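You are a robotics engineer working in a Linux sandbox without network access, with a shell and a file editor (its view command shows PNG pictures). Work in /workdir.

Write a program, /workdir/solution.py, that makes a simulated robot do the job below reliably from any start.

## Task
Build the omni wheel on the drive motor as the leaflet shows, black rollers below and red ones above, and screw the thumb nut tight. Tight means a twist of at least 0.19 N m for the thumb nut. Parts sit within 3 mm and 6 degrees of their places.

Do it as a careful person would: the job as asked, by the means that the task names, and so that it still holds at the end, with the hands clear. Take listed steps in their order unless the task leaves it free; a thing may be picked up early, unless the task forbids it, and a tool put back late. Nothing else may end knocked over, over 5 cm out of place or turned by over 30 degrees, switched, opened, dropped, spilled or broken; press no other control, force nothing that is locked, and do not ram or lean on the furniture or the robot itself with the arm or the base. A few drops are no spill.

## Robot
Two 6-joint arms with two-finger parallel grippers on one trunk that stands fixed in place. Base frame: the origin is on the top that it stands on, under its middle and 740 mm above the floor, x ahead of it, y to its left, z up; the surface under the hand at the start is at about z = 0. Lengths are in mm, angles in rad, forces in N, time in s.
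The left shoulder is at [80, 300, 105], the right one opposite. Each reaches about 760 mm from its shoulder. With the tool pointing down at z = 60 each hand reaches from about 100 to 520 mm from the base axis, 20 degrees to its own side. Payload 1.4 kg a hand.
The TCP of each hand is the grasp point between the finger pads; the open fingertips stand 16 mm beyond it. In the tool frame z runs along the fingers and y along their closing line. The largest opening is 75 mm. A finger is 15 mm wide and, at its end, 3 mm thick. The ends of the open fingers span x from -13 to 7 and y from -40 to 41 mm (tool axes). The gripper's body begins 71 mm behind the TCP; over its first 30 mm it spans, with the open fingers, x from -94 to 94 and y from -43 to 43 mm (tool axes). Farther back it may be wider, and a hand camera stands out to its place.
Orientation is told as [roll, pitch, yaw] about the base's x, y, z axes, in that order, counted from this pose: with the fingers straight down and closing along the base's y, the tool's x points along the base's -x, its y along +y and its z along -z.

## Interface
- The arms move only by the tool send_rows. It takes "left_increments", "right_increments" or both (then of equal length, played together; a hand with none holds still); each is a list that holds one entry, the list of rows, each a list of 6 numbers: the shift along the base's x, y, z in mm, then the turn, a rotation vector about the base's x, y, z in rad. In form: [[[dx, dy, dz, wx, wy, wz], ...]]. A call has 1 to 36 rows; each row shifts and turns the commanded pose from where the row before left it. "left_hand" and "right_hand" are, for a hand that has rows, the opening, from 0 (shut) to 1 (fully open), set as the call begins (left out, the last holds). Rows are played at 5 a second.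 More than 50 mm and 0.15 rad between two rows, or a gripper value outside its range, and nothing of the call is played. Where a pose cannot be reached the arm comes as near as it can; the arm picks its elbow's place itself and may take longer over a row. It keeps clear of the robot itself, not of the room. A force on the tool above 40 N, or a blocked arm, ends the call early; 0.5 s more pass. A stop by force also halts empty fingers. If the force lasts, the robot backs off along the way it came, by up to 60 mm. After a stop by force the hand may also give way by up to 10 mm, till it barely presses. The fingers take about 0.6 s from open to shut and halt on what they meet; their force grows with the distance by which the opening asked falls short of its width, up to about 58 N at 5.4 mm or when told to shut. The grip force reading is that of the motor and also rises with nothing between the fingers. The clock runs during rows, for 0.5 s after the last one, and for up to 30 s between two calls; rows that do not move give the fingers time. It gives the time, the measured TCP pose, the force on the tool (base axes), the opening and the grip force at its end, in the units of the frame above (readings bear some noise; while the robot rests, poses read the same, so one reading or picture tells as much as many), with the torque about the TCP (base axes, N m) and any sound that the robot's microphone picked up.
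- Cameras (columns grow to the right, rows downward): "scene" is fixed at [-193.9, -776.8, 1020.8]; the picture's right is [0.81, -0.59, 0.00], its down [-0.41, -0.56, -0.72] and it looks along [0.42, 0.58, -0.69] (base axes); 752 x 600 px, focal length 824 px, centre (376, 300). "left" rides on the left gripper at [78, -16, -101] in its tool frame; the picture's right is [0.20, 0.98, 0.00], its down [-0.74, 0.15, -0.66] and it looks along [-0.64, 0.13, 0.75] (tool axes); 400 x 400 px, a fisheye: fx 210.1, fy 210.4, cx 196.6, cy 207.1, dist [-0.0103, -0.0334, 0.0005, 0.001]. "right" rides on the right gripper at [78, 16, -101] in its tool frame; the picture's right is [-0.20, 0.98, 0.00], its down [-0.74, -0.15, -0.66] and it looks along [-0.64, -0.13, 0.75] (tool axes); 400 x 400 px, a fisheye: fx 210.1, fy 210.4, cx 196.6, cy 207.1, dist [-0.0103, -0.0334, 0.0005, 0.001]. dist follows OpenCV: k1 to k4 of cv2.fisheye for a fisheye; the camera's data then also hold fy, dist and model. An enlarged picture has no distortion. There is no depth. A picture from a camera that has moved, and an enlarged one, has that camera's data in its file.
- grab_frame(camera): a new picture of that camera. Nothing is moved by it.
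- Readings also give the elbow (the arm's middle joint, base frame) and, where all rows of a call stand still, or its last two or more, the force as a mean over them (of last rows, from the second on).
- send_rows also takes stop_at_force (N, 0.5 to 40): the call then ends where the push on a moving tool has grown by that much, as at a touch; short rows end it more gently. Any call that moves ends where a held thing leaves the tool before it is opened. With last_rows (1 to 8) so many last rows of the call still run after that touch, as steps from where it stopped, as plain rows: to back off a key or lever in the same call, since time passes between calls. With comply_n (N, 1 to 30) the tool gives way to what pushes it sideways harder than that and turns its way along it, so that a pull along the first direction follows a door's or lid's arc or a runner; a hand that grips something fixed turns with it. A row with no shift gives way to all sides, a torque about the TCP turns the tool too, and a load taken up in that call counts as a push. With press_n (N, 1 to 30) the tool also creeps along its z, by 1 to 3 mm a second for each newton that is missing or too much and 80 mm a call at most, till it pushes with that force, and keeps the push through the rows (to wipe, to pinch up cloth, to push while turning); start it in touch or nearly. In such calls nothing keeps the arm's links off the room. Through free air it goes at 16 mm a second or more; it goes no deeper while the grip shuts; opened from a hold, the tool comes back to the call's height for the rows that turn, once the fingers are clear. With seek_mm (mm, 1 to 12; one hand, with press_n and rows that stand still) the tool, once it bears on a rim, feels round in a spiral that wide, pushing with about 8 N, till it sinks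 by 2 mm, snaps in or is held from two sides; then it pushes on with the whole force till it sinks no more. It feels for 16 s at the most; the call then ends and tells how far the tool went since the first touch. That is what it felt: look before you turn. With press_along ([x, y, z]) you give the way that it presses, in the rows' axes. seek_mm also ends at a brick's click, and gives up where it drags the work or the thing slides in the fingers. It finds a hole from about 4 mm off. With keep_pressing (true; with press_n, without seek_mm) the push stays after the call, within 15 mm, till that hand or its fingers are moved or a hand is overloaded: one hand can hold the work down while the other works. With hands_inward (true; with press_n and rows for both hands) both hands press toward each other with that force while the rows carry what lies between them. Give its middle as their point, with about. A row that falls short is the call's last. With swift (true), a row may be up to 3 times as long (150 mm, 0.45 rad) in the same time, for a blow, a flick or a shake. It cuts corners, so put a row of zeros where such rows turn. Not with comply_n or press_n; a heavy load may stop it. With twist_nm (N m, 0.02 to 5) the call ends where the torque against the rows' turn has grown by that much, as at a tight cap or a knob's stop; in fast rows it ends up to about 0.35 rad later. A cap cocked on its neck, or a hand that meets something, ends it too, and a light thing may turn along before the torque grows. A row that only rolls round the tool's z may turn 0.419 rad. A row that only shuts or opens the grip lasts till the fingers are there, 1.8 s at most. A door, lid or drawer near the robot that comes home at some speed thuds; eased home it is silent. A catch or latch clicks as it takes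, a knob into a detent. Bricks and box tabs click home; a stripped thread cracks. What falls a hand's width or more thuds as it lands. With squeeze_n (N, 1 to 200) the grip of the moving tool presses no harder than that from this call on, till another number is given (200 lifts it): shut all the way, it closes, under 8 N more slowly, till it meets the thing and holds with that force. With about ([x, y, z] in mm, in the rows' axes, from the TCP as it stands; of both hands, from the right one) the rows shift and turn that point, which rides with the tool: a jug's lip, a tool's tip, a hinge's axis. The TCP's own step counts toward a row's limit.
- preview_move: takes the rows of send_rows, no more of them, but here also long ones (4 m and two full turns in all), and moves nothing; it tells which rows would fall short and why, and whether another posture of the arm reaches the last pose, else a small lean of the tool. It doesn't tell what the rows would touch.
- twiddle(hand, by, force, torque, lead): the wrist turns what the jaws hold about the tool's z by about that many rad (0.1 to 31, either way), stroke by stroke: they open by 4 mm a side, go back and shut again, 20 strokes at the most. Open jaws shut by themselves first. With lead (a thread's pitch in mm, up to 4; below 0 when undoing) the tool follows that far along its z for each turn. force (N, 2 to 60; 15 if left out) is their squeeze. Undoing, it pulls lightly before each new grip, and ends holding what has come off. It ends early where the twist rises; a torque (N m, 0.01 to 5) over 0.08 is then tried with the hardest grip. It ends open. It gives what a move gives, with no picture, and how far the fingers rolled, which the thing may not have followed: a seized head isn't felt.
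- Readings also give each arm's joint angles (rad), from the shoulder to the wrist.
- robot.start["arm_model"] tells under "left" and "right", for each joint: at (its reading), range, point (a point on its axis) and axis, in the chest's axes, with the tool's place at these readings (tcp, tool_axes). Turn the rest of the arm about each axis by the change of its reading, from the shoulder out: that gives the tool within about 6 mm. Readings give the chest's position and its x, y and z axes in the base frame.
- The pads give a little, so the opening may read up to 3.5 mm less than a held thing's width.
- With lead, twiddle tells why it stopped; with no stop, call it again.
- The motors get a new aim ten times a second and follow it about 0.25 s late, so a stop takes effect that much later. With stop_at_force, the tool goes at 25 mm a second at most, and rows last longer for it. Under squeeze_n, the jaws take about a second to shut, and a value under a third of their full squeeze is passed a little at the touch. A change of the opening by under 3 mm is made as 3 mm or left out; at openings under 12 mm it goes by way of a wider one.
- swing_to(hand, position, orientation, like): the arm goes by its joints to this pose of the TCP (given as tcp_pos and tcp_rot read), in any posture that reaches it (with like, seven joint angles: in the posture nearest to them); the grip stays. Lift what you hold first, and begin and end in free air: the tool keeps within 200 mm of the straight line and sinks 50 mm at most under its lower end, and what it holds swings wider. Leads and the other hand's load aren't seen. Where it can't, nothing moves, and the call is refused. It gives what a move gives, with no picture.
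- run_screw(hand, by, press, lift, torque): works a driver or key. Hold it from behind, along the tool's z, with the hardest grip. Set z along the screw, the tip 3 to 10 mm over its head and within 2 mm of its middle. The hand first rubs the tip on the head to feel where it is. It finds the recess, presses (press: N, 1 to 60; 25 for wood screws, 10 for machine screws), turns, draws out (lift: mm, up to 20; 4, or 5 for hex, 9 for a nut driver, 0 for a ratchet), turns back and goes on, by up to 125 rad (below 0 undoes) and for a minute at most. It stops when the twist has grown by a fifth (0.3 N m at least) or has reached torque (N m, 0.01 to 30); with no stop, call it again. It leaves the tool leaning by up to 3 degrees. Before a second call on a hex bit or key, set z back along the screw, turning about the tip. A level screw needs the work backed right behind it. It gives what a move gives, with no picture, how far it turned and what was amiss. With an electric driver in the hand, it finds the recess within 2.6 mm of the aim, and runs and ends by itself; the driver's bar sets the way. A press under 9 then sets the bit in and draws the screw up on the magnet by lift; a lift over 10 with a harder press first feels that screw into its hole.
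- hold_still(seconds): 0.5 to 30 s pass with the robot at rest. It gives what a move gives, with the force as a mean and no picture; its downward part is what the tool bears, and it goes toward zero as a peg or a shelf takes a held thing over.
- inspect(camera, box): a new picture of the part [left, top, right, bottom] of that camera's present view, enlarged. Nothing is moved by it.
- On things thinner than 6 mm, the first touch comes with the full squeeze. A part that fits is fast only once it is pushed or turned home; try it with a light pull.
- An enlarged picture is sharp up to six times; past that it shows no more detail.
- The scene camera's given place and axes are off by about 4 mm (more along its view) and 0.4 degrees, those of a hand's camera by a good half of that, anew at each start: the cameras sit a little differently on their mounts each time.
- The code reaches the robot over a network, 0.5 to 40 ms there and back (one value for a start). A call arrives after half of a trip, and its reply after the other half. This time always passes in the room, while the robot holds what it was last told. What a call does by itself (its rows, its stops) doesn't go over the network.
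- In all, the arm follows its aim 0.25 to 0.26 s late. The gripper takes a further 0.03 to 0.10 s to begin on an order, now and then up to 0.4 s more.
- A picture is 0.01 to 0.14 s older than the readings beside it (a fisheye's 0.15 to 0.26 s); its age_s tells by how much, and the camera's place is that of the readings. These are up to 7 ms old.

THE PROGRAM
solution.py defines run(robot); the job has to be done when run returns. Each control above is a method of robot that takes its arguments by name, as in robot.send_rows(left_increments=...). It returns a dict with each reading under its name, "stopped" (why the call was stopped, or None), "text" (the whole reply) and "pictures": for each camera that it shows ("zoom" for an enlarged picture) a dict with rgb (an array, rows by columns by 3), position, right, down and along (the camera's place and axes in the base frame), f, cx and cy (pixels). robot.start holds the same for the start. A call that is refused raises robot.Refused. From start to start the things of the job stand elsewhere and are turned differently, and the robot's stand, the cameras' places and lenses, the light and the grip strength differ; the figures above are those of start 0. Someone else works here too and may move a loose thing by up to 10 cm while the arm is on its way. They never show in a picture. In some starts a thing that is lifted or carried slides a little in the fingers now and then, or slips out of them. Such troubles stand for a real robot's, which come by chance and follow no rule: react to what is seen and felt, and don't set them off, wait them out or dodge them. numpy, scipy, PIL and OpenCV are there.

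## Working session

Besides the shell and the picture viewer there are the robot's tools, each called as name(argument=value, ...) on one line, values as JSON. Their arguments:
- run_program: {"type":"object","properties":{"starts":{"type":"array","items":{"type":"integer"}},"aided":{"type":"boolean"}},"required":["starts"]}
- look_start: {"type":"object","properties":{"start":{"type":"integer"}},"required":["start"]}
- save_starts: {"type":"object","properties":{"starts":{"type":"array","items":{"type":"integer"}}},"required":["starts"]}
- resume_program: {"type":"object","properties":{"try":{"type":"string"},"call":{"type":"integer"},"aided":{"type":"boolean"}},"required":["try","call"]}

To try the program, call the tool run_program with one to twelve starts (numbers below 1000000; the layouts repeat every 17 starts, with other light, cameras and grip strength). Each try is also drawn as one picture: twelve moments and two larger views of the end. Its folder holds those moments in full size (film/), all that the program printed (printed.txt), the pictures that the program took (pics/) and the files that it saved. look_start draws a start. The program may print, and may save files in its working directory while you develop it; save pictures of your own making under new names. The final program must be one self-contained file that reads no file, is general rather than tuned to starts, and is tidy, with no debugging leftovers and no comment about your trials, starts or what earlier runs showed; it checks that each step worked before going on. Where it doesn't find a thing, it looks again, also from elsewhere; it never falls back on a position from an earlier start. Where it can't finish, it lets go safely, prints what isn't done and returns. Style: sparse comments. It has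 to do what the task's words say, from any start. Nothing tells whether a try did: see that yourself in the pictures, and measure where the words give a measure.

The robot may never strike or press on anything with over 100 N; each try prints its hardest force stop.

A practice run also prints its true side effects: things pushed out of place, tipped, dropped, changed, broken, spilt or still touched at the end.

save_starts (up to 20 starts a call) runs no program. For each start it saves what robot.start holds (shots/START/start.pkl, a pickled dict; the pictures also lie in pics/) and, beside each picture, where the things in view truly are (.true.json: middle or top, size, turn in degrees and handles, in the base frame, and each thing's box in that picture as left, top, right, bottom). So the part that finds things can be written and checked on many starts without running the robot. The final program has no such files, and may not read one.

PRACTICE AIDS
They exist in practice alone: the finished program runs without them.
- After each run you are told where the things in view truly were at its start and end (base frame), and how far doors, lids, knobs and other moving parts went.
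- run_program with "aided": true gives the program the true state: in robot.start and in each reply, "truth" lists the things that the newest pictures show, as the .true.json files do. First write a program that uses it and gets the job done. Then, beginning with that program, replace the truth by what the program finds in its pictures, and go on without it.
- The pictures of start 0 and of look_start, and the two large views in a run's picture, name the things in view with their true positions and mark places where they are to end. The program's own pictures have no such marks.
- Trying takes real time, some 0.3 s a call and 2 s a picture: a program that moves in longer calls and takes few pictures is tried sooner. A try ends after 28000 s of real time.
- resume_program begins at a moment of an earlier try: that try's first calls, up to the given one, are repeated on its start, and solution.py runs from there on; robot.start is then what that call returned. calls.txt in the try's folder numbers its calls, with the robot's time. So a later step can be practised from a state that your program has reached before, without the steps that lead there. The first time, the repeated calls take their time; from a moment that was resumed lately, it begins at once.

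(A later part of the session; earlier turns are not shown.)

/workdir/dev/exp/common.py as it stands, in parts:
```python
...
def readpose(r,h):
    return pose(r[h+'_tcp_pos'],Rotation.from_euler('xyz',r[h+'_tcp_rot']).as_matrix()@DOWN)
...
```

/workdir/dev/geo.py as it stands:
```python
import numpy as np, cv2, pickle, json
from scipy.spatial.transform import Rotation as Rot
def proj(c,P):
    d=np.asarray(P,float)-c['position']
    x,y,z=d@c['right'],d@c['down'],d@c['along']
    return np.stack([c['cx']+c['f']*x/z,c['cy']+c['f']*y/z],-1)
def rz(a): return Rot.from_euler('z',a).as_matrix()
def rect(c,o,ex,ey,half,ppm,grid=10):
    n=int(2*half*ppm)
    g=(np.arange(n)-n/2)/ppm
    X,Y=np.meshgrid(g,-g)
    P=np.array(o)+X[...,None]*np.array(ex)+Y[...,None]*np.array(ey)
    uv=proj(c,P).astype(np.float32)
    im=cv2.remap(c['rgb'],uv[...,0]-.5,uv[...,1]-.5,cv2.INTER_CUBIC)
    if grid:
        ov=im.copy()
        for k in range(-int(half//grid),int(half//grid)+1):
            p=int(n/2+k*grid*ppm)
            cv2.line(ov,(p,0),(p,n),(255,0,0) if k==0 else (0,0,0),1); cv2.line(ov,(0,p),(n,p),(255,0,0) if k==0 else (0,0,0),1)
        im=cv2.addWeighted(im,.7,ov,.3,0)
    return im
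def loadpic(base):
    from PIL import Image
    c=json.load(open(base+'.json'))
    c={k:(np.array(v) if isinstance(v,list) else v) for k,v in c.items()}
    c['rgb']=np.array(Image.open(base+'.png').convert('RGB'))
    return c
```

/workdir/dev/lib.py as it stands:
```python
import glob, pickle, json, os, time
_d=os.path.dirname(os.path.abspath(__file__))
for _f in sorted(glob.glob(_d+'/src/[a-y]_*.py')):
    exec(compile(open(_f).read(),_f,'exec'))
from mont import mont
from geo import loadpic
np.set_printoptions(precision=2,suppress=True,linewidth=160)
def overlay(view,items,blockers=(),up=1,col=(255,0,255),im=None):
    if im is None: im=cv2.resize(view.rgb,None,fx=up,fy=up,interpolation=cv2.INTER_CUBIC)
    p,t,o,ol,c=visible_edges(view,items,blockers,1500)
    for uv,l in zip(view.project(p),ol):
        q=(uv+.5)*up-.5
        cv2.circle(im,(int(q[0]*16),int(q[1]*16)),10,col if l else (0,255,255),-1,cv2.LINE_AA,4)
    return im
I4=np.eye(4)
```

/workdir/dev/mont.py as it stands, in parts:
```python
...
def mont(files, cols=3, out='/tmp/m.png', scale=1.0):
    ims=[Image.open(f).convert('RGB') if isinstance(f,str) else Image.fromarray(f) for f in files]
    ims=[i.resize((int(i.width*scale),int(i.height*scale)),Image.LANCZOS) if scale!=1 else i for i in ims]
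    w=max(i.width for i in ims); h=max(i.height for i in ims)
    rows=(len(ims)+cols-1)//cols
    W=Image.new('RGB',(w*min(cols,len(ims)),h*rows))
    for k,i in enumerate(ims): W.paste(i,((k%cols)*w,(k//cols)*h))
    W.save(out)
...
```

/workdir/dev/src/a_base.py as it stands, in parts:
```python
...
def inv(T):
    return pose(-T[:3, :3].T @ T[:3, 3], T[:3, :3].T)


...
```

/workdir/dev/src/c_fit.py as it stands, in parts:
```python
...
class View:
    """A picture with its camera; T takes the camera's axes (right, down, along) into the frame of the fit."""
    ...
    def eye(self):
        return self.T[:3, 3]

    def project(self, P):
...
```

```bash
cd /workdir/dev; cat src/c_fit.py src/d_kin.py exp/common.py
```

```text
# ---------------------------------------------------------------- pictures and model fitting

class View:
    """A picture with its camera; T takes the camera's axes (right, down, along) into the frame of the fit."""

    def __init__(self, data, T=None):
        self.rgb = np.ascontiguousarray(data["rgb"])
        axes = np.array([data["right"], data["down"], data["along"]], float).T
        self.T = pose(data["position"], rot(rotvec(axes))) if T is None else T
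        self.f = np.array([data["f"], data.get("fy", data["f"])], float)
        self.c = np.array([data["cx"], data["cy"]], float) - 0.5
        self.k = np.array(data["dist"], float) if data.get("model") == "fisheye" else None
        self.size = np.array(self.rgb.shape[1::-1])
        self.smooth = cv2.GaussianBlur(self.rgb.astype(np.float32), (0, 0), 0.7)

    @property
    def eye(self):
        return self.T[:3, 3]

    def project(self, P):
        d = (np.asarray(P, float) - self.eye) @ self.T[:3, :3]
        if self.k is None:
            return d[..., :2] / np.maximum(d[..., 2:], 1e-3) * self.f + self.c
        r = np.maximum(norm(d[..., :2]), 1e-9)
        a = np.minimum(np.arctan2(r, d[..., 2]), 1.4)
        a = a * np.polyval(np.r_[self.k[::-1], 1], a * a)
        return d[..., :2] * (a / r)[..., None] * self.f + self.c

    def rays(self, uv):
        d = (np.asarray(uv, float) - self.c) / self.f
        if self.k is not None:
            r = np.maximum(norm(d), 1e-9)
            a = np.minimum(r, 1.2)
            for _ in range(6):
                a = np.minimum(r / np.polyval(np.r_[self.k[::-1], 1], a * a), 1.4)
            d = d * (np.tan(a) / r)[..., None]
        return unit(np.concatenate([d, np.ones_like(d[..., :1])], -1)) @ self.T[:3, :3].T

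    def on_level(self, uv, z):
        d = self.rays(uv)
        return self.eye + d * ((z - self.eye[2]) / np.minimum(d[..., 2], -1e-3))[..., None]

    def inside(self, uv, margin=2):
        ok = ((uv >= margin) & (uv <= self.size - 1 - margin)).all(-1)
        return ok if self.k is None else ok & (norm(uv - self.c) < 1.02 * self.f[0] - margin)

    def sample(self, uv, image=None):
        flat = uv.reshape(-1, uv.shape[-2], 2).astype(np.float32)
        image = self.smooth if image is None else image
        out = cv2.remap(image, flat, None, cv2.INTER_LINEAR, borderMode=cv2.BORDER_REPLICATE)
        return out.reshape(uv.shape[:-1] + image.shape[2:])


def visible_edges(view, items, blockers=(), limit=500):
    """Points on the visible edges of the (shape, pose) items: place, direction, outward side, outline, colour."""
    found = []
    for shape, T in items:
        eye = apply(inv(T), view.eye)
        to_eye = unit(eye - shape.p)
        f1, f2 = (to_eye * shape.n1).sum(1), (to_eye * shape.n2).sum(1)
        outline = f1 * f2 < 0
        k = outline | (shape.sharp & (f1 > 0.08) & (f2 > 0.08))
        R = T[:3, :3]
        found.append((apply(T, shape.p[k]), shape.t[k] @ R.T, unit(shape.n1[k] + shape.n2[k]) @ R.T,
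                      outline[k], shape.colour[k]))
    p, t, out, outline, colour = (np.concatenate(x) for x in zip(*found))
    uv = view.project(p)
    length = np.minimum(norm(view.project(p + t) - uv), 50) * view.inside(uv, 3)
    step = max(length.sum() / (2 * limit), 2.0)
    k = np.flatnonzero(np.diff(np.floor(np.cumsum(length) / step), prepend=0) > 0)
    for shape, T in list(items) + list(blockers):
        if len(k):
            k = k[~shape.blocks(apply(inv(T), view.eye), apply(inv(T), p[k] + 0.15 * out[k]))]
    return p[k], unit(t[k]), out[k], outline[k], colour[k]


class Probe:
    """Search lines across the model's edges in one view, with the picture's edge strength along them."""

    def __init__(self, view, items, blockers, reach, limit):
        self.view = view
        self.p, t, out, self.outline, self.colour = visible_edges(view, items, blockers, limit)
        if len(self.p) < 4:
            self.p = self.p[:0]
            return
        self.uv = view.project(self.p)
        along = unit(view.project(self.p + 0.1 * t) - self.uv)
        n = np.c_[-along[:, 1], along[:, 0]]
        self.n = n * np.where(((view.project(self.p + 0.1 * out) - self.uv) * n).sum(1) < 0, -1, 1)[:, None]
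        steps = np.arange(-reach - 3, reach + 4)
        line = self.uv[:, None] + steps[None, :, None] * self.n[:, None]
        rgb = sum(view.sample(line + s * along[:, None]) for s in (-1.3, 0, 1.3)) / 3
        level = np.log(rgb + 14)
        change = level[:, 2:] - level[:, :-2]
        grey = change.mean(2, keepdims=True)
        slope = np.sqrt(grey[..., 0] ** 2 + 2 * ((change - grey) ** 2).sum(2))
        left, mid, right = slope[:, 1:-3], slope[:, 2:-2], slope[:, 3:-1]
        peak = (mid > left) & (mid >= right) & view.inside(line[:, 3:-3])
        self.at = steps[3:-3] + np.clip(0.5 * (left - right) / np.minimum(left - 2 * mid + right, -1e-9), -0.5, 0.5)
        height = mid - 0.5 * np.minimum(slope[:, :-4], slope[:, 4:])
        self.strength = peak * np.clip((height - 0.025) / 0.09, 0, 1)
        for name in set(self.colour):
            k = self.colour == name
            like = likeness(rgb[k], name)
            if like is not None:
                inner, outer = like[:, 1:-5], like[:, 5:-1]
                fits = np.where(self.outline[k, None], inner * (1 - 0.6 * outer), 0.6 * np.minimum(inner, outer))
                self.strength[k] *= fits

    def match(self, points, sigma):
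        """For each line: how far along it the likely edge lies from the point, and how sure that is."""
        gap = self.at - ((self.view.project(points) - self.uv) * self.n).sum(1)[:, None]
        w = self.strength * np.exp(-0.5 * (gap / sigma) ** 2)
        total = w.sum(1)
        return (w * gap).sum(1) / (total + 1e-9), total / (total + 0.25)


def likeness(rgb, name):
    return None


class Fit:
    def __init__(self, T, score, count, info):
        self.T, self.score, self.count, self.info = T, score, count, info


def fit(views, parts, T, prior=None, blockers=(), reaches=(16, 8, 4), limit=400):
    """Moves the rigid set of (shape, pose) parts from pose T till its edges lie on those of the pictures.

    prior is (pose, 6 x 6 information matrix) for shift and turn in the frame of the fit.
    """
    home, stiffness = prior or (T, np.diag([1 / 30.0 ** 2] * 3 + [1 / 0.3 ** 2] * 3))
    score, count, H = 0.0, 0, stiffness
    for reach in reaches:
        probes = [Probe(v, [(s, T @ L) for s, L in parts], blockers, reach, limit) for v in views]
        probes = [(p, apply(inv(T), p.p)) for p in probes if len(p.p)]
        if not probes:
            return Fit(T, 0.0, 0, stiffness)
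        for sigma in np.maximum(reach * np.array([0.55, 0.45, 0.35, 0.27, 0.2, 0.2]), 0.8):
            H, g = stiffness.copy(), stiffness @ offset(home, T)
            for probe, local in probes:
                P = apply(T, local)
                gap, w = probe.match(P, sigma)
                uv = probe.view.project(P)
                J = np.stack([((probe.view.project(P + 0.05 * e) - uv) * probe.n).sum(1) / 0.05 for e in np.eye(3)], 1)
                J = np.c_[J, np.cross(P - T[:3, 3], J)]
                w = w / (10 * sigma ** 2)
                H += J.T @ (J * w[:, None])
                g += J.T @ (w * gap)
            T = nudged(T, np.linalg.solve(H, g))
        sure = np.concatenate([probe.match(apply(T, local), 1.0)[1] for probe, local in probes])
        score, count = sure.mean() / 0.8, len(sure)
    return Fit(T, score, count, H)


# ---------------------------------------------------------------- kinematics

class Chain:
    """The six moving joints of one arm."""

    def __init__(self, model, chest):
        self.used = [i for i, axis in enumerate(model["axis"]) if np.any(axis)]
        self.q0 = np.array(model["at"])[self.used]
        self.low, self.high = np.array(model["range"])[self.used].T
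        self.points = apply(chest, np.array(model["point"])[self.used])
        self.axes = unit(np.array(model["axis"])[self.used] @ chest[:3, :3].T)
        self.tool = chest @ pose(model["tcp"], rot(rotvec(np.array(model["tool_axes"]).T)))
        self.foot = self.points[0] * [1, 1, 0]

    def frames(self, q):
        """The tool's pose, the joints' places and the Jacobian."""
        R, t = np.eye(3), np.zeros(3)
        points, axes = np.empty((6, 3)), np.empty((6, 3))
        for k, (p, a) in enumerate(zip(self.points, self.axes)):
            points[k], axes[k] = R @ p + t, R @ a
            R = R @ rot(a * (q[k] - self.q0[k]))
            t = points[k] - R @ p
        T = pose(t, R) @ self.tool
        return T, points, np.r_[np.cross(axes, T[:3, 3] - points).T, axes.T]

    def forward(self, q):
        return self.frames(q)[0]

    def solve(self, T, q=None):
        """Joint angles for a tool pose, without regard to the limits; None if it is out of reach."""
        if q is None:
            d = T[:3, 3] - 150 * T[:3, 2] - self.foot
            q = np.r_[np.arctan2(d[1], d[0]) * np.sign(self.axes[0, 2]), 0.5, 1.3, 1.0, np.pi / 2, 0.0]
        scale = np.array([1, 1, 1, 200, 200, 200])
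        for _ in range(30):
            now, _, J = self.frames(q)
            e = scale * np.r_[T[:3, 3] - now[:3, 3], cv2.Rodrigues(T[:3, :3] @ now[:3, :3].T)[0][:, 0]]
            if np.abs(e).max() < 0.02:
                return np.r_[q[:5], wrap(q[5])]
            J = J * scale[:, None]
            step = np.linalg.solve(J.T @ J + 20 * np.eye(6), J.T @ e)
            q = q + step * min(1, 0.6 / np.abs(step).max())
        return None

    def slack(self, q):
        """The least room to a joint limit."""
        return -1.0 if q is None else min((q - self.low).min(), (self.high - q).min())

import pickle, time
def readpose(r,h):
    return pose(r[h+'_tcp_pos'],Rotation.from_euler('xyz',r[h+'_tcp_rot']).as_matrix()@DOWN)
def PP(p,az,lean,roll=0): return pose(p,rot([0,0,az*DEG])@rot([0,-lean*DEG,0])@DOWN@rot([0,0,roll*DEG]))
class X:
    def __init__(s,robot,h):
        s.r=robot; s.h=h; s.cmd=readpose(robot.start,h); s.last=robot.start; s.log=[]
        s.K=Chain(robot.start['arm_model'][h],pose(robot.start['chest position'])); s.fish=robot.start['pictures'][h]
        s.mount=inv(s.cmd)@View(s.fish).T
    def send(s,rows,**k):
        r=s.r.send_rows(**{s.h+'_increments':[[list(map(float,x)) for x in rows]]},**k)
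        for x in rows: s.cmd=nudged(s.cmd,np.array(x,float))
        s.last=r
        if r['stopped']: print('STOP',r['stopped'])
        return r
    def goto(s,T,rest=1,step=30,**k):
        d=offset(T,s.cmd); n=int(max(norm(d[:3])/step,norm(d[3:])/.1))+1
        return s.send([d/n]*n+[np.zeros(6)]*rest,**k)
    def zoom(s,P,pad=8):
        v=View(s.fish,readpose(s.last,s.h)@s.mount); uv=v.project(P)
        b=np.clip(np.r_[uv.min(0)-pad,uv.max(0)+pad],0,400)
        return s.r.inspect(camera=s.h,box=[int(x) for x in b])['pictures']['zoom']
    def rec(s,tag,*pics):
        s.log.append((tag,{k:v for k,v in s.last.items() if k not in('pictures','text')},s.cmd,pics))
    def save(s): pickle.dump(s.log,open('log.pkl','wb'))
def truth(r,name): return [t for t in r['truth'] if t['name'].startswith(name)]
```

View /workdir/start0/pics/000_scene.png

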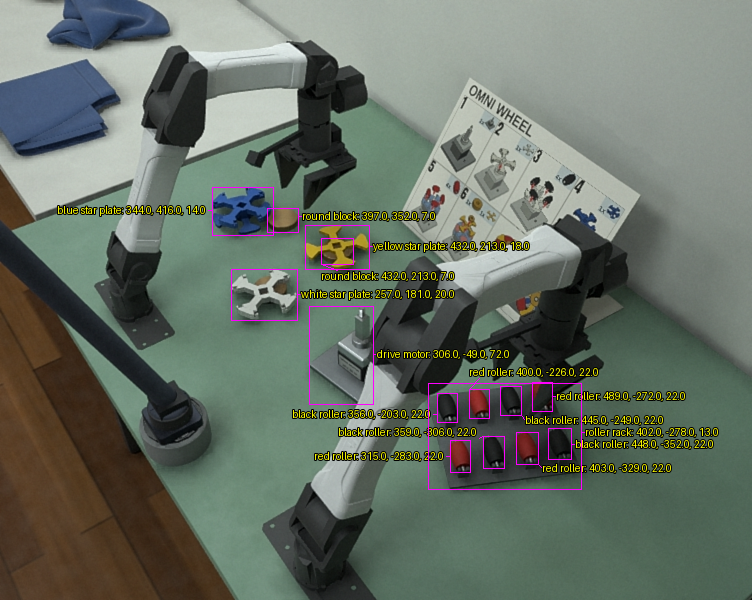

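```bash
cd /workdir; cat shots/0/pics/000_scene.true.json | python3 -c "
import json,sys
d=json.load(sys.stdin)
print(type(d))
for t in (d if isinstance(d,list) else d.get('things',d)): print(t)
"; python3 dev/mont.py 2 1.5 start0/pics/000_left.png start0/pics/000_right.png; ls runs; ls runs/008_start3; cat dev/mont.py
```

```text
<class 'dict'>
{'name': 'drive motor', 'centre': [306.0, -49.0, 72.0], 'size': [130.0, 120.0, 143.0], 'yaw': -79.0, 'tilt': 0, 'foot_top_z': [0.0, 143.0], 'box': [309, 306, 373, 404]}
{'name': 'white star plate', 'centre': [257.0, 181.0, 20.0], 'size': [105.0, 105.0, 12.0], 'yaw': -108.0, 'tilt': 0, 'foot_top_z': [14.0, 26.0], 'box': [231, 269, 297, 320]}
{'name': 'blue star plate', 'centre': [344.0, 416.0, 14.0], 'size': [117.0, 117.0, 28.0], 'yaw': -60.0, 'tilt': 0, 'foot_top_z': [0.0, 28.0], 'box': [212, 187, 273, 235]}
{'name': 'yellow star plate', 'centre': [432.0, 213.0, 18.0], 'size': [117.0, 117.0, 7.0], 'yaw': -110.0, 'tilt': 0, 'foot_top_z': [14.0, 21.0], 'box': [305, 225, 369, 269]}
{'name': 'black roller', 'centre': [356.0, -203.0, 22.0], 'size': [53.0, 27.0, 27.0], 'yaw': -117.0, 'tilt': 11, 'foot_top_z': [7.0, 38.0], 'box': [437, 393, 457, 422]}
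{'name': 'black roller', 'centre': [359.0, -306.0, 22.0], 'size': [53.0, 27.0, 27.0], 'yaw': -117.0, 'tilt': 11, 'foot_top_z': [7.0, 38.0], 'box': [483, 436, 504, 468]}
{'name': 'black roller', 'centre': [445.0, -249.0, 22.0], 'size': [53.0, 27.0, 27.0], 'yaw': -117.0, 'tilt': 11, 'foot_top_z': [7.0, 38.0], 'box': [500, 386, 521, 415]}
{'name': 'black roller', 'centre': [448.0, -352.0, 22.0], 'size': [53.0, 27.0, 27.0], 'yaw': -117.0, 'tilt': 11, 'foot_top_z': [7.0, 38.0], 'box': [548, 428, 571, 459]}
{'name': 'red roller', 'centre': [315.0, -283.0, 22.0], 'size': [53.0, 27.0, 27.0], 'yaw': -117.0, 'tilt': 11, 'foot_top_z': [7.0, 38.0], 'box': [450, 440, 470, 472]}
{'name': 'red roller', 'centre': [400.0, -226.0, 22.0], 'size': [53.0, 27.0, 27.0], 'yaw': -117.0, 'tilt': 11, 'foot_top_z': [7.0, 38.0], 'box': [469, 389, 489, 418]}
{'name': 'red roller', 'centre': [403.0, -329.0, 22.0], 'size': [53.0, 27.0, 27.0], 'yaw': -117.0, 'tilt': 11, 'foot_top_z': [7.0, 38.0], 'box': [516, 432, 538, 464]}
{'name': 'red roller', 'centre': [489.0, -272.0, 22.0], 'size': [53.0, 27.0, 27.0], 'yaw': -117.0, 'tilt': 11, 'foot_top_z': [7.0, 38.0], 'box': [532, 382, 552, 411]}
{'name': 'thumb nut', 'centre': [477.0, 35.0, 8.0], 'size': [36.0, 36.0, 16.0], 'yaw': -148.0, 'tilt': 0, 'foot_top_z': [0.0, 16.0]}
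{'name': 'roller rack', 'centre': [402.0, -278.0, 13.0], 'size': [170.0, 196.0, 26.0], 'yaw': -117.0, 'tilt': 0, 'foot_top_z': [0.0, 26.0], 'box': [428, 383, 581, 489]}
{'name': 'round block', 'centre': [397.0, 352.0, 7.0], 'size': [60.0, 60.0, 14.0], 'yaw': -115.0, 'tilt': 0, 'foot_top_z': [0.0, 14.0], 'box': [267, 208, 298, 232]}
{'name': 'round block', 'centre': [432.0, 213.0, 7.0], 'size': [60.0, 60.0, 14.0], 'yaw': -110.0, 'tilt': 0, 'foot_top_z': [0.0, 14.0], 'box': [321, 238, 353, 264]}
002_start1
003_start10
003_start16
003_start4
003_start7
004_start1
005_start13
005_start16
005_start5
006_start16
006_start5
007_start16
007_start5
008_start3
calls.txt
film
film.png
left.pkl
pics
printed.txt
right.pkl
solution.py
import sys
from PIL import Image
def mont(files, cols=3, out='/tmp/m.png', scale=1.0):
    ims=[Image.open(f).convert('RGB') if isinstance(f,str) else Image.fromarray(f) for f in files]
    ims=[i.resize((int(i.width*scale),int(i.height*scale)),Image.LANCZOS) if scale!=1 else i for i in ims]
    w=max(i.width for i in ims); h=max(i.height for i in ims)
    rows=(len(ims)+cols-1)//cols
    W=Image.new('RGB',(w*min(cols,len(ims)),h*rows))
    for k,i in enumerate(ims): W.paste(i,((k%cols)*w,(k//cols)*h))
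    W.save(out)
if __name__=='__main__':
    mont(sys.argv[3:],int(sys.argv[1]),scale=float(sys.argv[2]))
```

View /tmp/m.png

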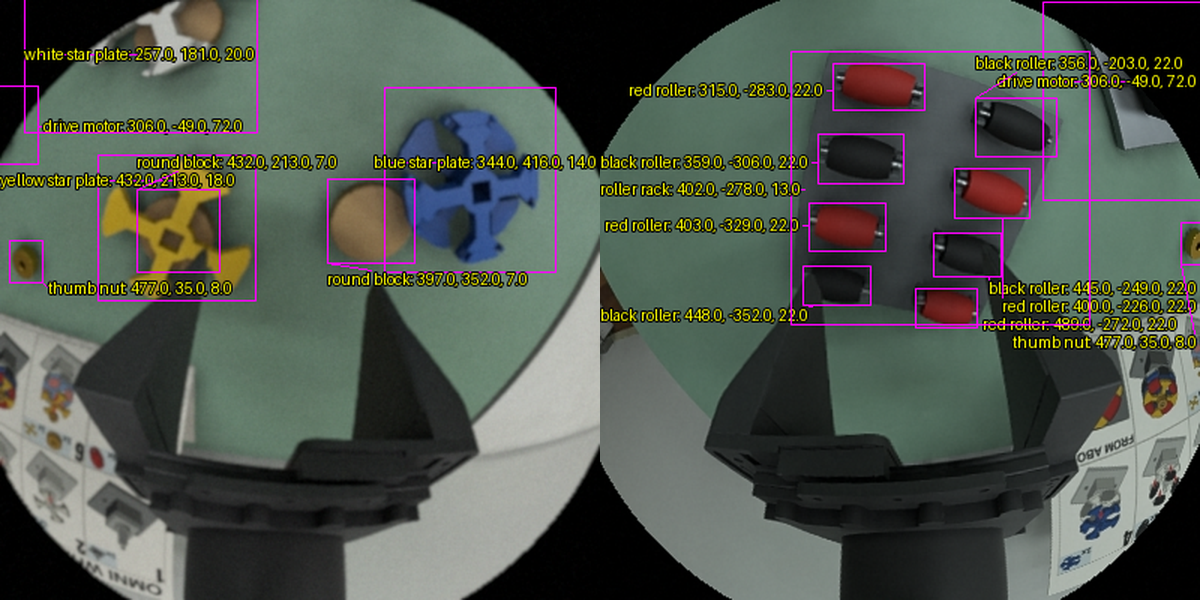

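```bash
cd /workdir; python3 - <<'E'
import json,pickle
import numpy as np
for s in range(17):
    T={}
    for c in ('scene','left','right'):
        d=json.load(open(f'shots/{s}/pics/000_{c}.true.json'))
        for t in d.get('things',d):
            T[(t['name'],tuple(t['centre']))]=t
    st=pickle.load(open(f'shots/{s}/start.pkl','rb'))
    out=[]
    for (n,c),t in T.items():
        if n.endswith('roller'): continue
        out.append(f"{n.split()[0] if not n.startswith('r') else n.split()[1]}({c[0]:.0f},{c[1]:.0f},{c[2]:.0f}|{t['yaw']:.0f}"+(f",t{t['tilt']}" if t['tilt'] else '')+")")
    print(s,' '.join(out), 'L',st['left_tcp_pos'],'R',st['right_tcp_pos'])
print(d.keys())
print(st.keys())
E
```

```text
0 drive(306,-49,72|-79) white(257,181,20|-108) blue(344,416,14|-60) yellow(432,213,18|-110) thumb(477,35,8|-148) rack(402,-278,13|-117) block(397,352,7|-115) block(432,213,7|-110) L [397.5, 293.8, 111.6] R [399.5, -294.0, 120.6]
1 drive(309,23,72|68) white(156,171,6|179) blue(428,455,26|125,t12) yellow(431,244,18|-90) thumb(459,20,8|80) block(431,244,7|-90) block(310,240,7|-90) rack(320,-201,13|-98) L [394.7, 292.7, 115.7] R [398.6, -293.5, 121.6]
2 drive(232,80,72|-13) white(219,259,18|18,t12) blue(225,534,14|-135) yellow(375,350,18|-82) thumb(349,90,8|15) block(375,350,7|-82) block(241,291,7|-87) rack(265,-158,13|-86) L [397.4, 294.1, 112.7] R [398.3, -294.2, 121.9]
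3 drive(304,-117,72|18) white(299,98,15|91,t9) blue(344,333,21|33,t8) yellow(445,77,18|-97) thumb(550,-341,8|-131) block(402,281,7|-104) rack(258,-324,13|-74) block(330,145,7|-94) L [397.0, 293.7, 112.8] R [398.8, -294.1, 120.9]
4 drive(318,1,72|115) white(183,-111,6|69) blue(-150,103,24|131,t10) yellow(173,175,18|-59) thumb(471,-55,8|11) rack(400,-231,13|-20) wheel(404,284,133|-44) block(173,175,7|-59) L [308.7, 294.2, 291.7] R [397.8, -293.8, 121.5]
5 drive(370,-104,72|-84) white(140,-36,6|113) blue(263,366,23|-50,t9) yellow(412,167,18|-63) thumb(432,48,8|113) rack(304,-304,13|-88) block(412,167,7|-63) block(227,319,7|-109) L [398.2, 293.4, 113.5] R [397.7, -293.1, 121.4]
6 drive(348,47,72|-4) white(179,155,6|-174) blue(454,469,14|-84) yellow(433,202,18|-72) thumb(489,-21,8|-109) block(433,202,7|-72) block(310,240,7|-90) block(367,417,7|-73) L [398.3, 293.8, 112.7] R [397.8, -294.1, 121.2]
7 drive(322,116,72|7) white(399,451,6|131) blue(200,374,14|-81) yellow(464,264,18|-93) thumb(467,36,8|-155) block(464,264,7|-93) rack(357,-215,13|-117) block(300,390,7|-90) L [397.7, 292.9, 113.5] R [399.3, -293.6, 121.6]
8 drive(338,-104,72|17) white(154,-15,6|-102) blue(257,284,24|173,t10) yellow(458,207,18|-79) thumb(377,34,8|-171) rack(329,-337,13|-105) block(458,207,7|-79) block(269,236,7|-58) L [397.9, 293.1, 112.7] R [398.7, -293.6, 121.8]
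9 drive(364,22,72|-72) white(273,182,14|102,t8) blue(206,479,14|134) yellow(433,226,18|-67) thumb(485,40,8|7) block(433,226,7|-67) rack(339,-250,13|-57) block(310,240,7|-90) L [398.1, 294.0, 112.2] R [397.9, -293.6, 121.2]
10 drive(481,47,72|103) white(413,-182,6|-49) blue(694,124,14|43) yellow(666,-149,18|-172) thumb(536,-201,8|-72) wheel(439,-389,133|179) rack(205,-112,13|-166) block(666,-149,7|-172) L [398.5, 292.6, 114.0] R [398.2, -293.4, 121.7]
11 drive(332,-3,72|67) white(224,261,17|50,t11) blue(263,486,14|-42) yellow(421,244,18|-122) thumb(479,117,8|110) block(421,244,7|-122) block(267,244,7|-106) block(274,392,7|-79) L [397.3, 293.3, 112.1] R [398.6, -294.1, 121.0]
12 drive(346,-3,72|58) white(330,167,19|-92,t13) blue(306,385,24|-6,t10) yellow(470,249,18|-97) thumb(497,109,8|38) rack(375,-253,13|-107) block(470,249,7|-97) block(341,198,7|-82) L [398.3, 292.4, 112.8] R [398.9, -294.6, 121.1]
13 drive(273,-50,72|90) white(189,310,6|-174) blue(455,383,23|-82,t9) yellow(368,198,18|-91) thumb(411,-108,8|-144) block(410,343,7|-79) block(368,198,7|-91) rack(313,-269,13|-111) L [396.3, 293.5, 109.7] R [398.9, -294.8, 121.1]
14 drive(289,-93,72|15) white(166,99,6|-153) blue(227,303,22|7,t8) yellow(503,133,18|-88) thumb(550,32,8|-90) rack(420,-282,13|-94) block(292,297,7|-70) block(310,140,7|-90) L [397.4, 293.3, 113.1] R [398.2, -293.7, 121.3]
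15 drive(456,-13,72|49) white(143,29,6|-11) blue(420,429,23|174,t9) yellow(452,205,18|-81) thumb(278,35,8|-143) block(310,240,7|-90) block(452,205,7|-81) rack(462,-224,13|-97) L [397.6, 293.5, 104.9] R [398.7, -295.4, 121.2]
16 drive(348,52,72|153) white(186,137,6|-90) blue(205,422,23|-33,t9) yellow(442,227,18|-83) thumb(577,-188,8|-140) block(442,227,7|-83) block(310,240,7|-90) rack(364,-169,13|-77) L [397.5, 293.3, 112.3] R [398.9, -293.1, 121.0]
dict_keys(['time_s', 'things'])
dict_keys(['stopped', 'text', 'time', 'left_tcp_pos', 'left_tcp_rot', 'left_wrist_force', 'left_ft_torque', 'left_finger_gap', 'left_grasp_force', 'left_joint angles', 'left_elbow', 'right_tcp_pos', 'right_tcp_rot', 'right_wrist_force', 'right_ft_torque', 'right_finger_gap', 'right_grasp_force', 'right_joint angles', 'right_elbow', 'chest position', 'chest axes', 'pictures', 'arm_model'])
```

```bash
cd /workdir; python3 - <<'E'
import sys; sys.path.insert(0,'dev')
from mont import mont
mont([f'shots/{s}/pics/000_scene.png' for s in range(1,10)],3,'/tmp/m.png',0.75)
mont([f'shots/{s}/pics/000_scene.png' for s in range(10,17)],3,'/tmp/m2.png',0.75)
E
```

```text
(no output)
```

View /tmp/m.png

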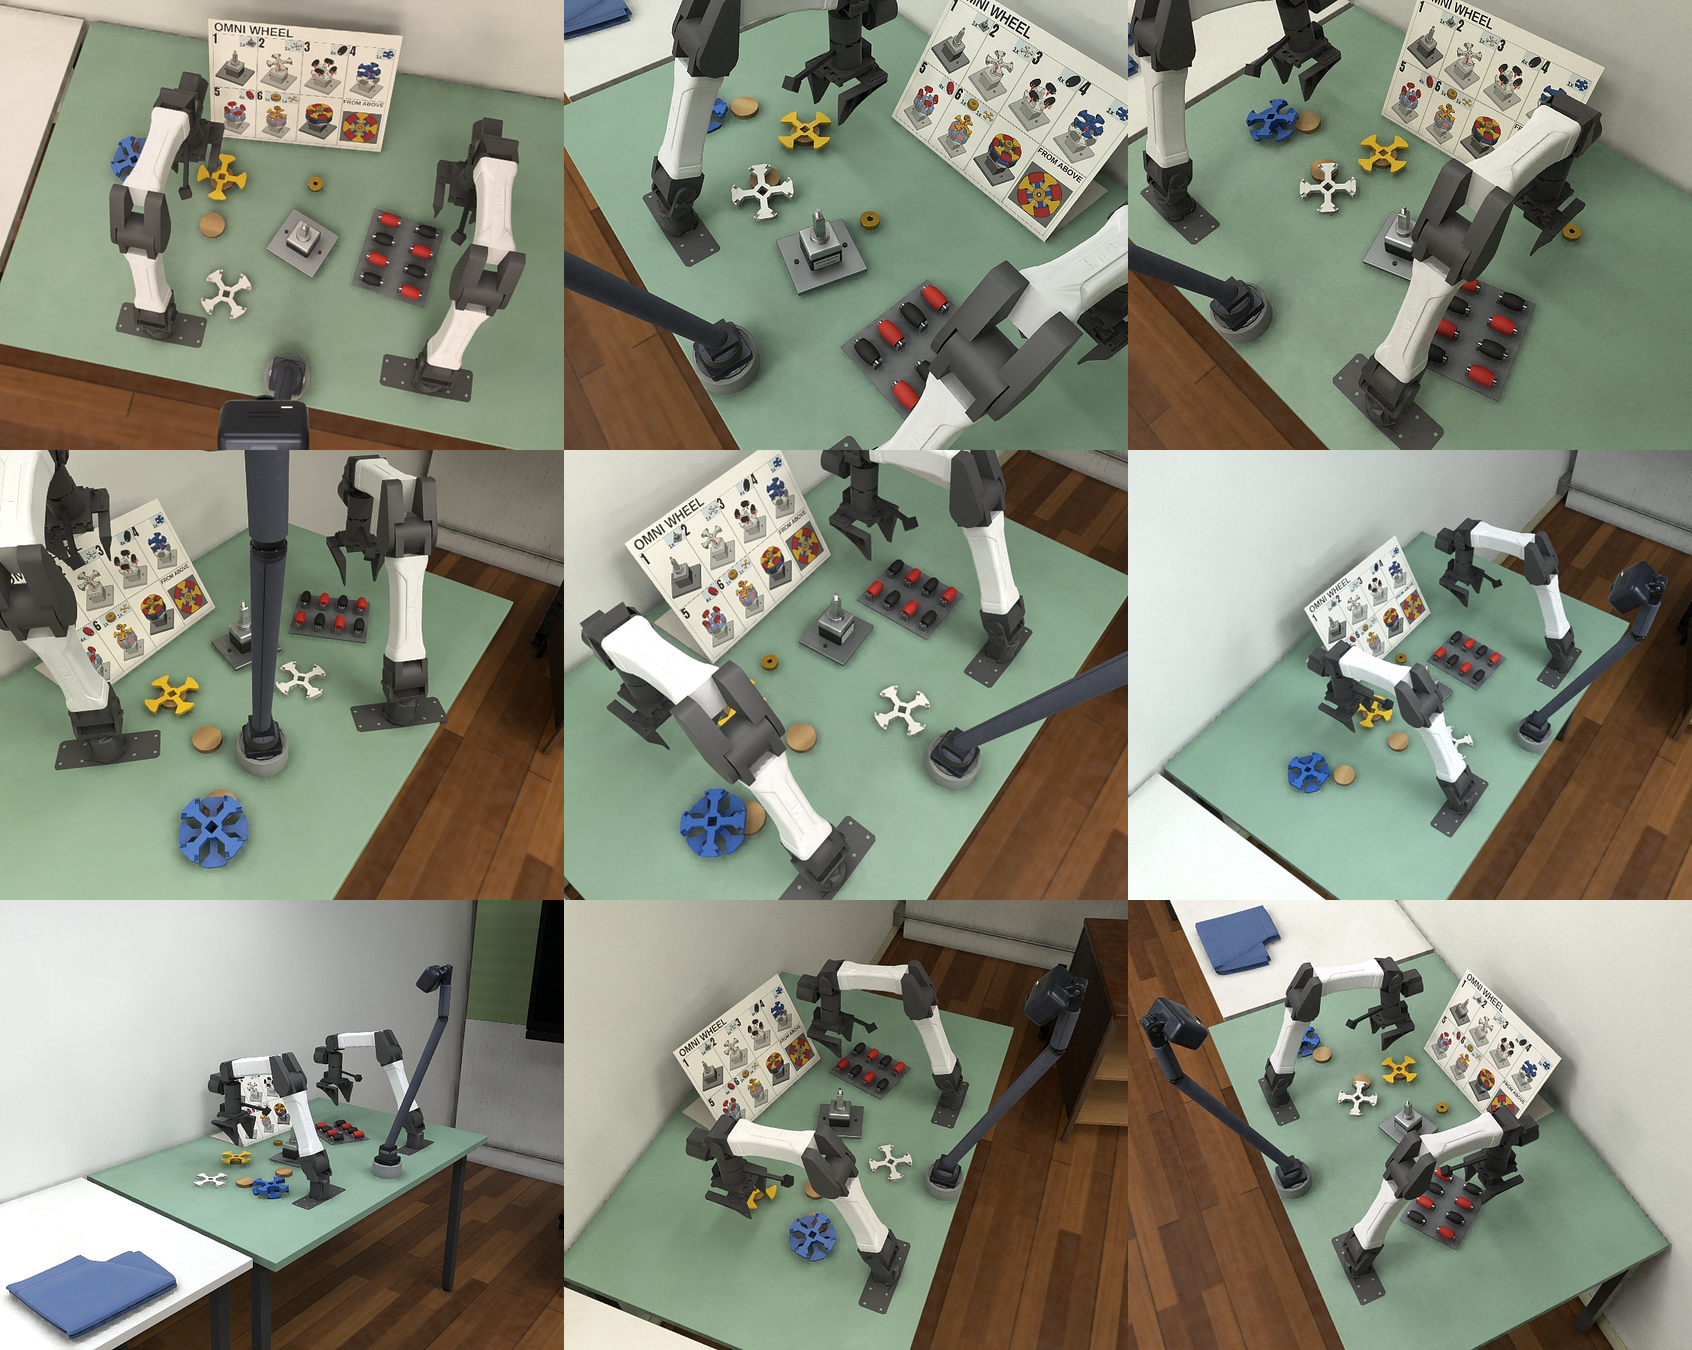

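View /tmp/m2.png

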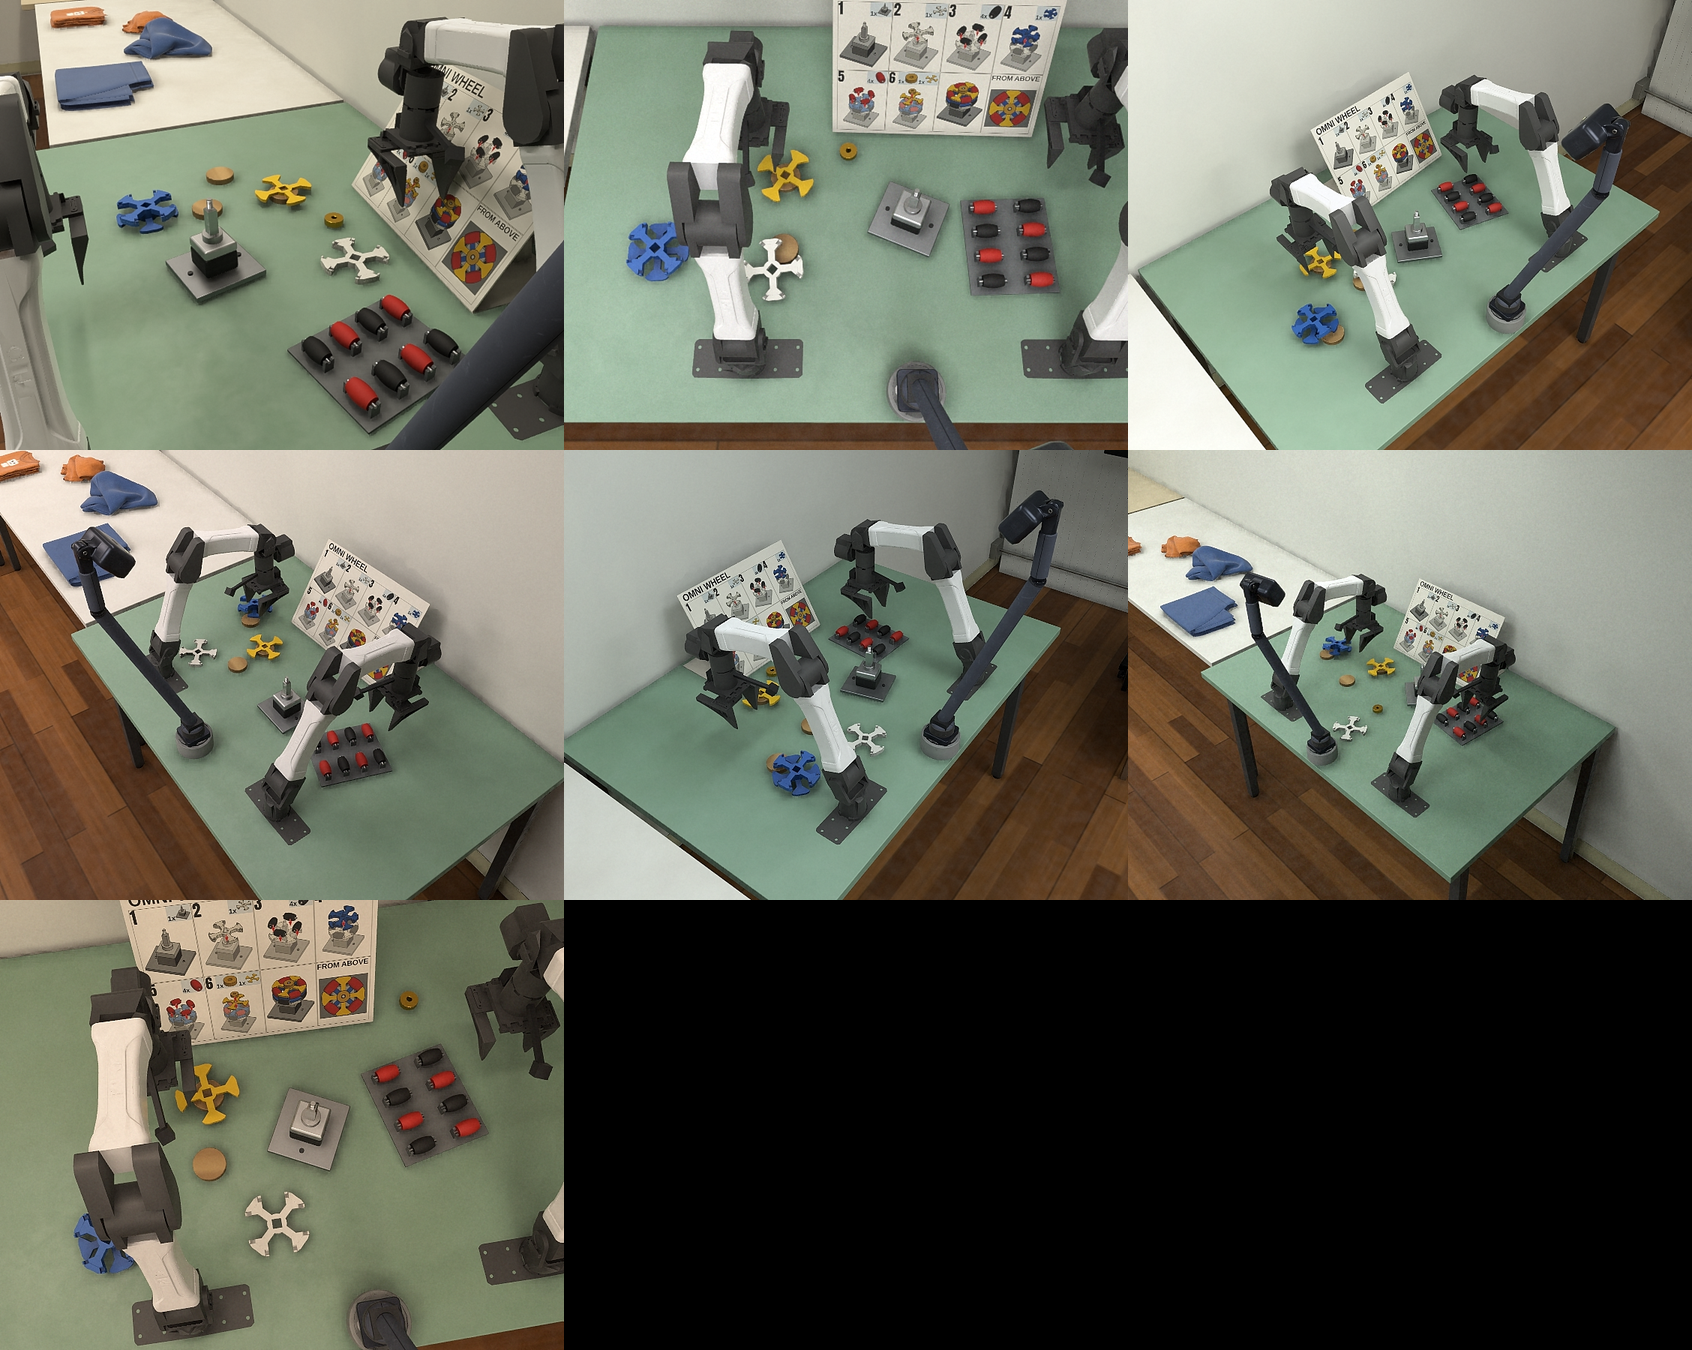

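```bash
cd /workdir/dev; cat exp/e4.py; python3 - <<'E'
from lib import *
L=pickle.load(open('../runs/008_start3/right.pkl','rb'))
for tag,r,cmd,pics in L:
    print(tag,r['right_finger_gap'],[ (round(p['f']),p['rgb'].shape) for p in pics])
ims=[]
for tag,r,cmd,pics in [L[0],L[2],L[4]]:
    for p in pics:
        ims.append((255*(p['rgb']/255.)**0.55).astype(np.uint8))
mont(ims,len(L[0][3]))
E
```

```text
def run(robot):
    for h,sg in (('right',-1),('left',1)):
        x=X(robot,h)
        x.goto(PP([330,sg*300,130],0,5),3)
        for o in (1,.6,.45,.17,0):
            x.send([np.zeros(6)]*4,**{h+'_hand':o})
            x.rec(('own',o),*[robot.inspect(camera=h,box=b)['pictures']['zoom'] for b in ([70,130,330,350],)])
        x.send([np.zeros(6)]*4,**{h+'_hand':1})
        if h=='left':
          for yaw in (0,50,100,-40,-90):
            x.goto(PP([370,sg*230,130],0,5,yaw),3)
            v=View(robot.start['pictures']['scene']); T=readpose(x.last,h); uv=v.project(apply(T,[0,0,-35])); s=75*v.f[0]/norm(T[:3,3]-v.eye)
            try: x.rec(('scene',yaw),robot.inspect(camera='scene',box=[int(a) for a in np.clip(np.r_[uv-s,uv+s],0,[752,600,752,600])])['pictures']['zoom'])
            except robot.Refused as e: print(e)
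        pickle.dump(x.log,open(h+'.pkl','wb'))
('own', 1) 75.1 [(211, (400, 400, 3))]
('own', 0.6) 44.9 [(211, (400, 400, 3))]
('own', 0.45) 33.9 [(211, (400, 400, 3))]
('own', 0.17) 13.0 [(211, (400, 400, 3))]
('own', 0) 0.0 [(211, (400, 400, 3))]
```

View /tmp/m.png

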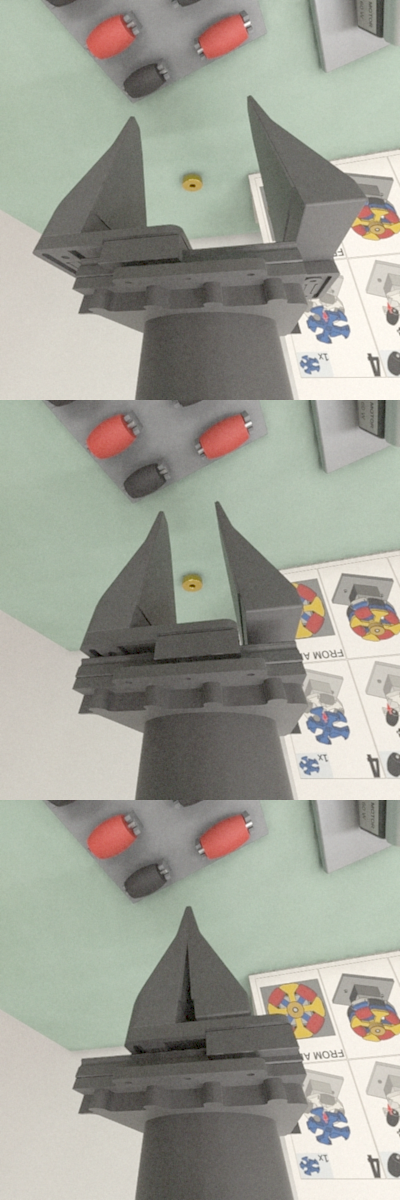

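```bash
cd /workdir/dev; python3 - <<'E'
from lib import *
L=pickle.load(open('../runs/008_start3/left.pkl','rb'))
ims=[]
for tag,r,cmd,pics in L:
    if tag[0]=='scene':
        p=pics[0]; print(tag,p['f'],p['rgb'].shape)
        ims.append((255*(p['rgb']/255.)**0.55).astype(np.uint8))
mont(ims[:4],2,scale=0.9)
E
```

```text
('scene', 0) 4583.4 (600, 752, 3)
('scene', 50) 4583.4 (600, 752, 3)
('scene', 100) 4583.4 (600, 752, 3)
('scene', -40) 4583.4 (600, 752, 3)
('scene', -90) 4583.4 (600, 752, 3)
```

View /tmp/m.png

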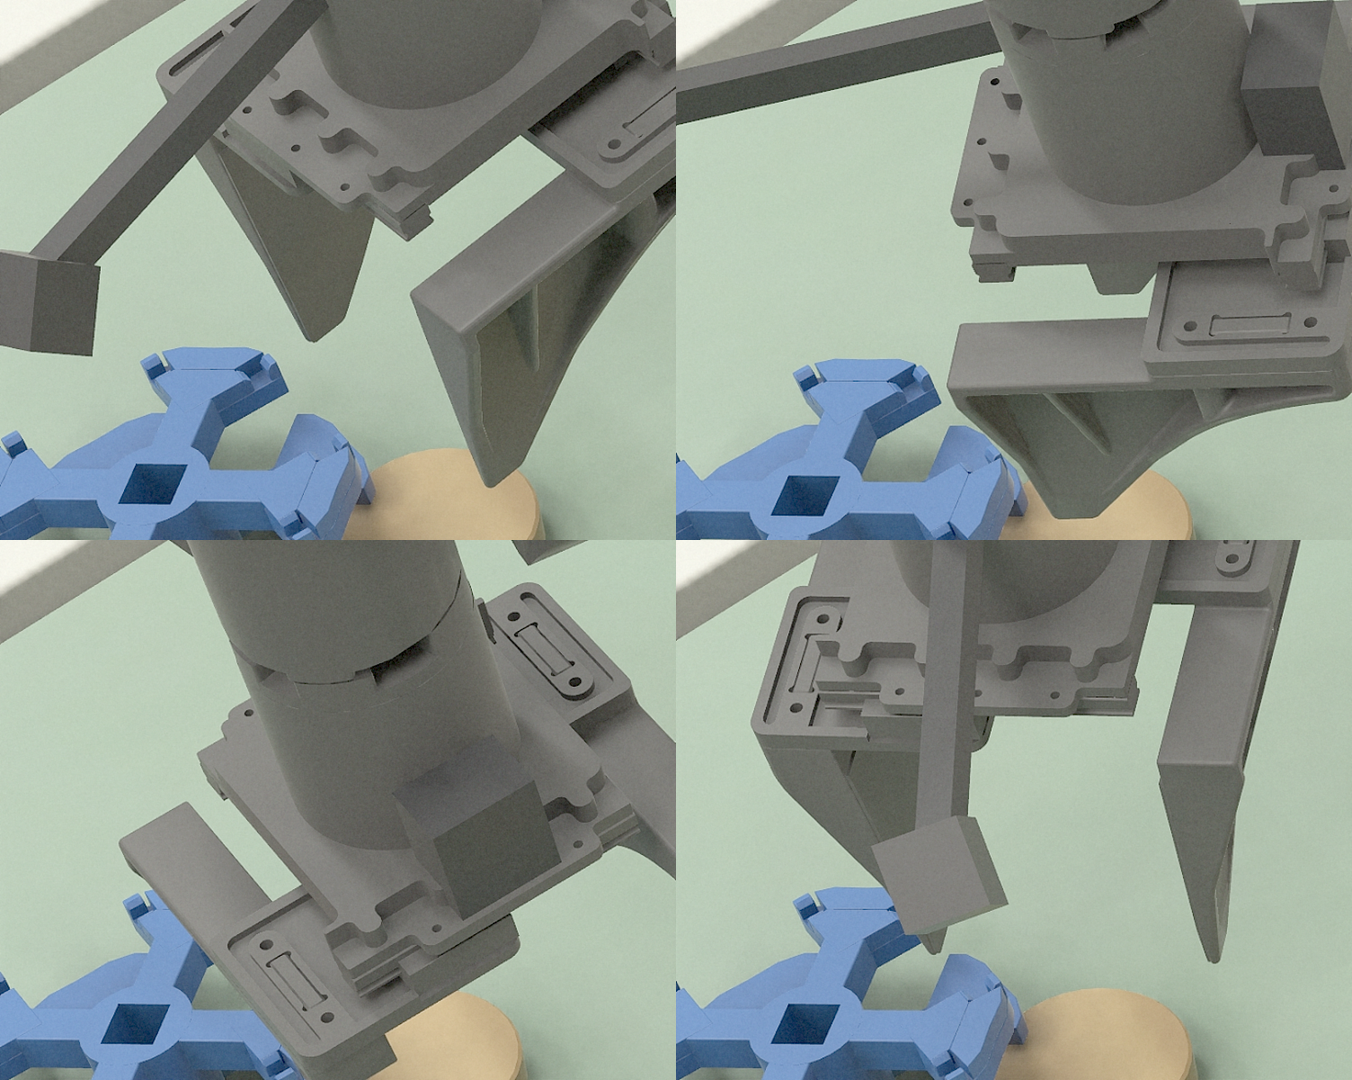

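```bash
cd /workdir/dev; cat >> lib.py <<'E'
exec(open(_d+'/exp/common.py').read())
def rectv(view,o,ex,ey,hx,hy,ppm,gam=0.6,grid=10):
    a=(np.arange(int(2*hx*ppm))+.5)/ppm-hx; b=(np.arange(int(2*hy*ppm))+.5)/ppm-hy
    P=np.array(o,float)+a[None,:,None]*np.array(ex,float)+b[:,None,None]*np.array(ey,float)
    im=cv2.remap(view.rgb,view.project(P).astype(np.float32),None,cv2.INTER_CUBIC)
    im=(255*(im/255.)**gam).astype(np.uint8)
    if grid:
        for u in np.arange(-200,201,grid):
            for w in np.arange(-200,201,grid):
                cv2.circle(im,(int((u+hx)*ppm),int((w+hy)*ppm)),2 if (u==0 or w==0) else 1,(255,0,0) if (u==0 or w==0) else (255,255,0),-1)
    return im
E
python3 - <<'E'
from lib import *
L=pickle.load(open('../runs/008_start3/left.pkl','rb'))
ims=[]
for tag,r,cmd,pics in L:
    if tag in(('scene',0),('scene',50)):
        v=View(pics[0]); v.T=inv(readpose(r,'left'))@v.T; print(v.eye)
        for y in ((-37.5,37.5) if tag[1]==0 else (np.sign(v.eye[1])*39,)):
            ims.append(rectv(v,[0,y,-20],[1,0,0],[0,0,1],60,50,5))
mont(ims,3)
E
```

```text
[ 377.55 -734.72 -791.97]
[-292.22 -774.61 -790.92]
```

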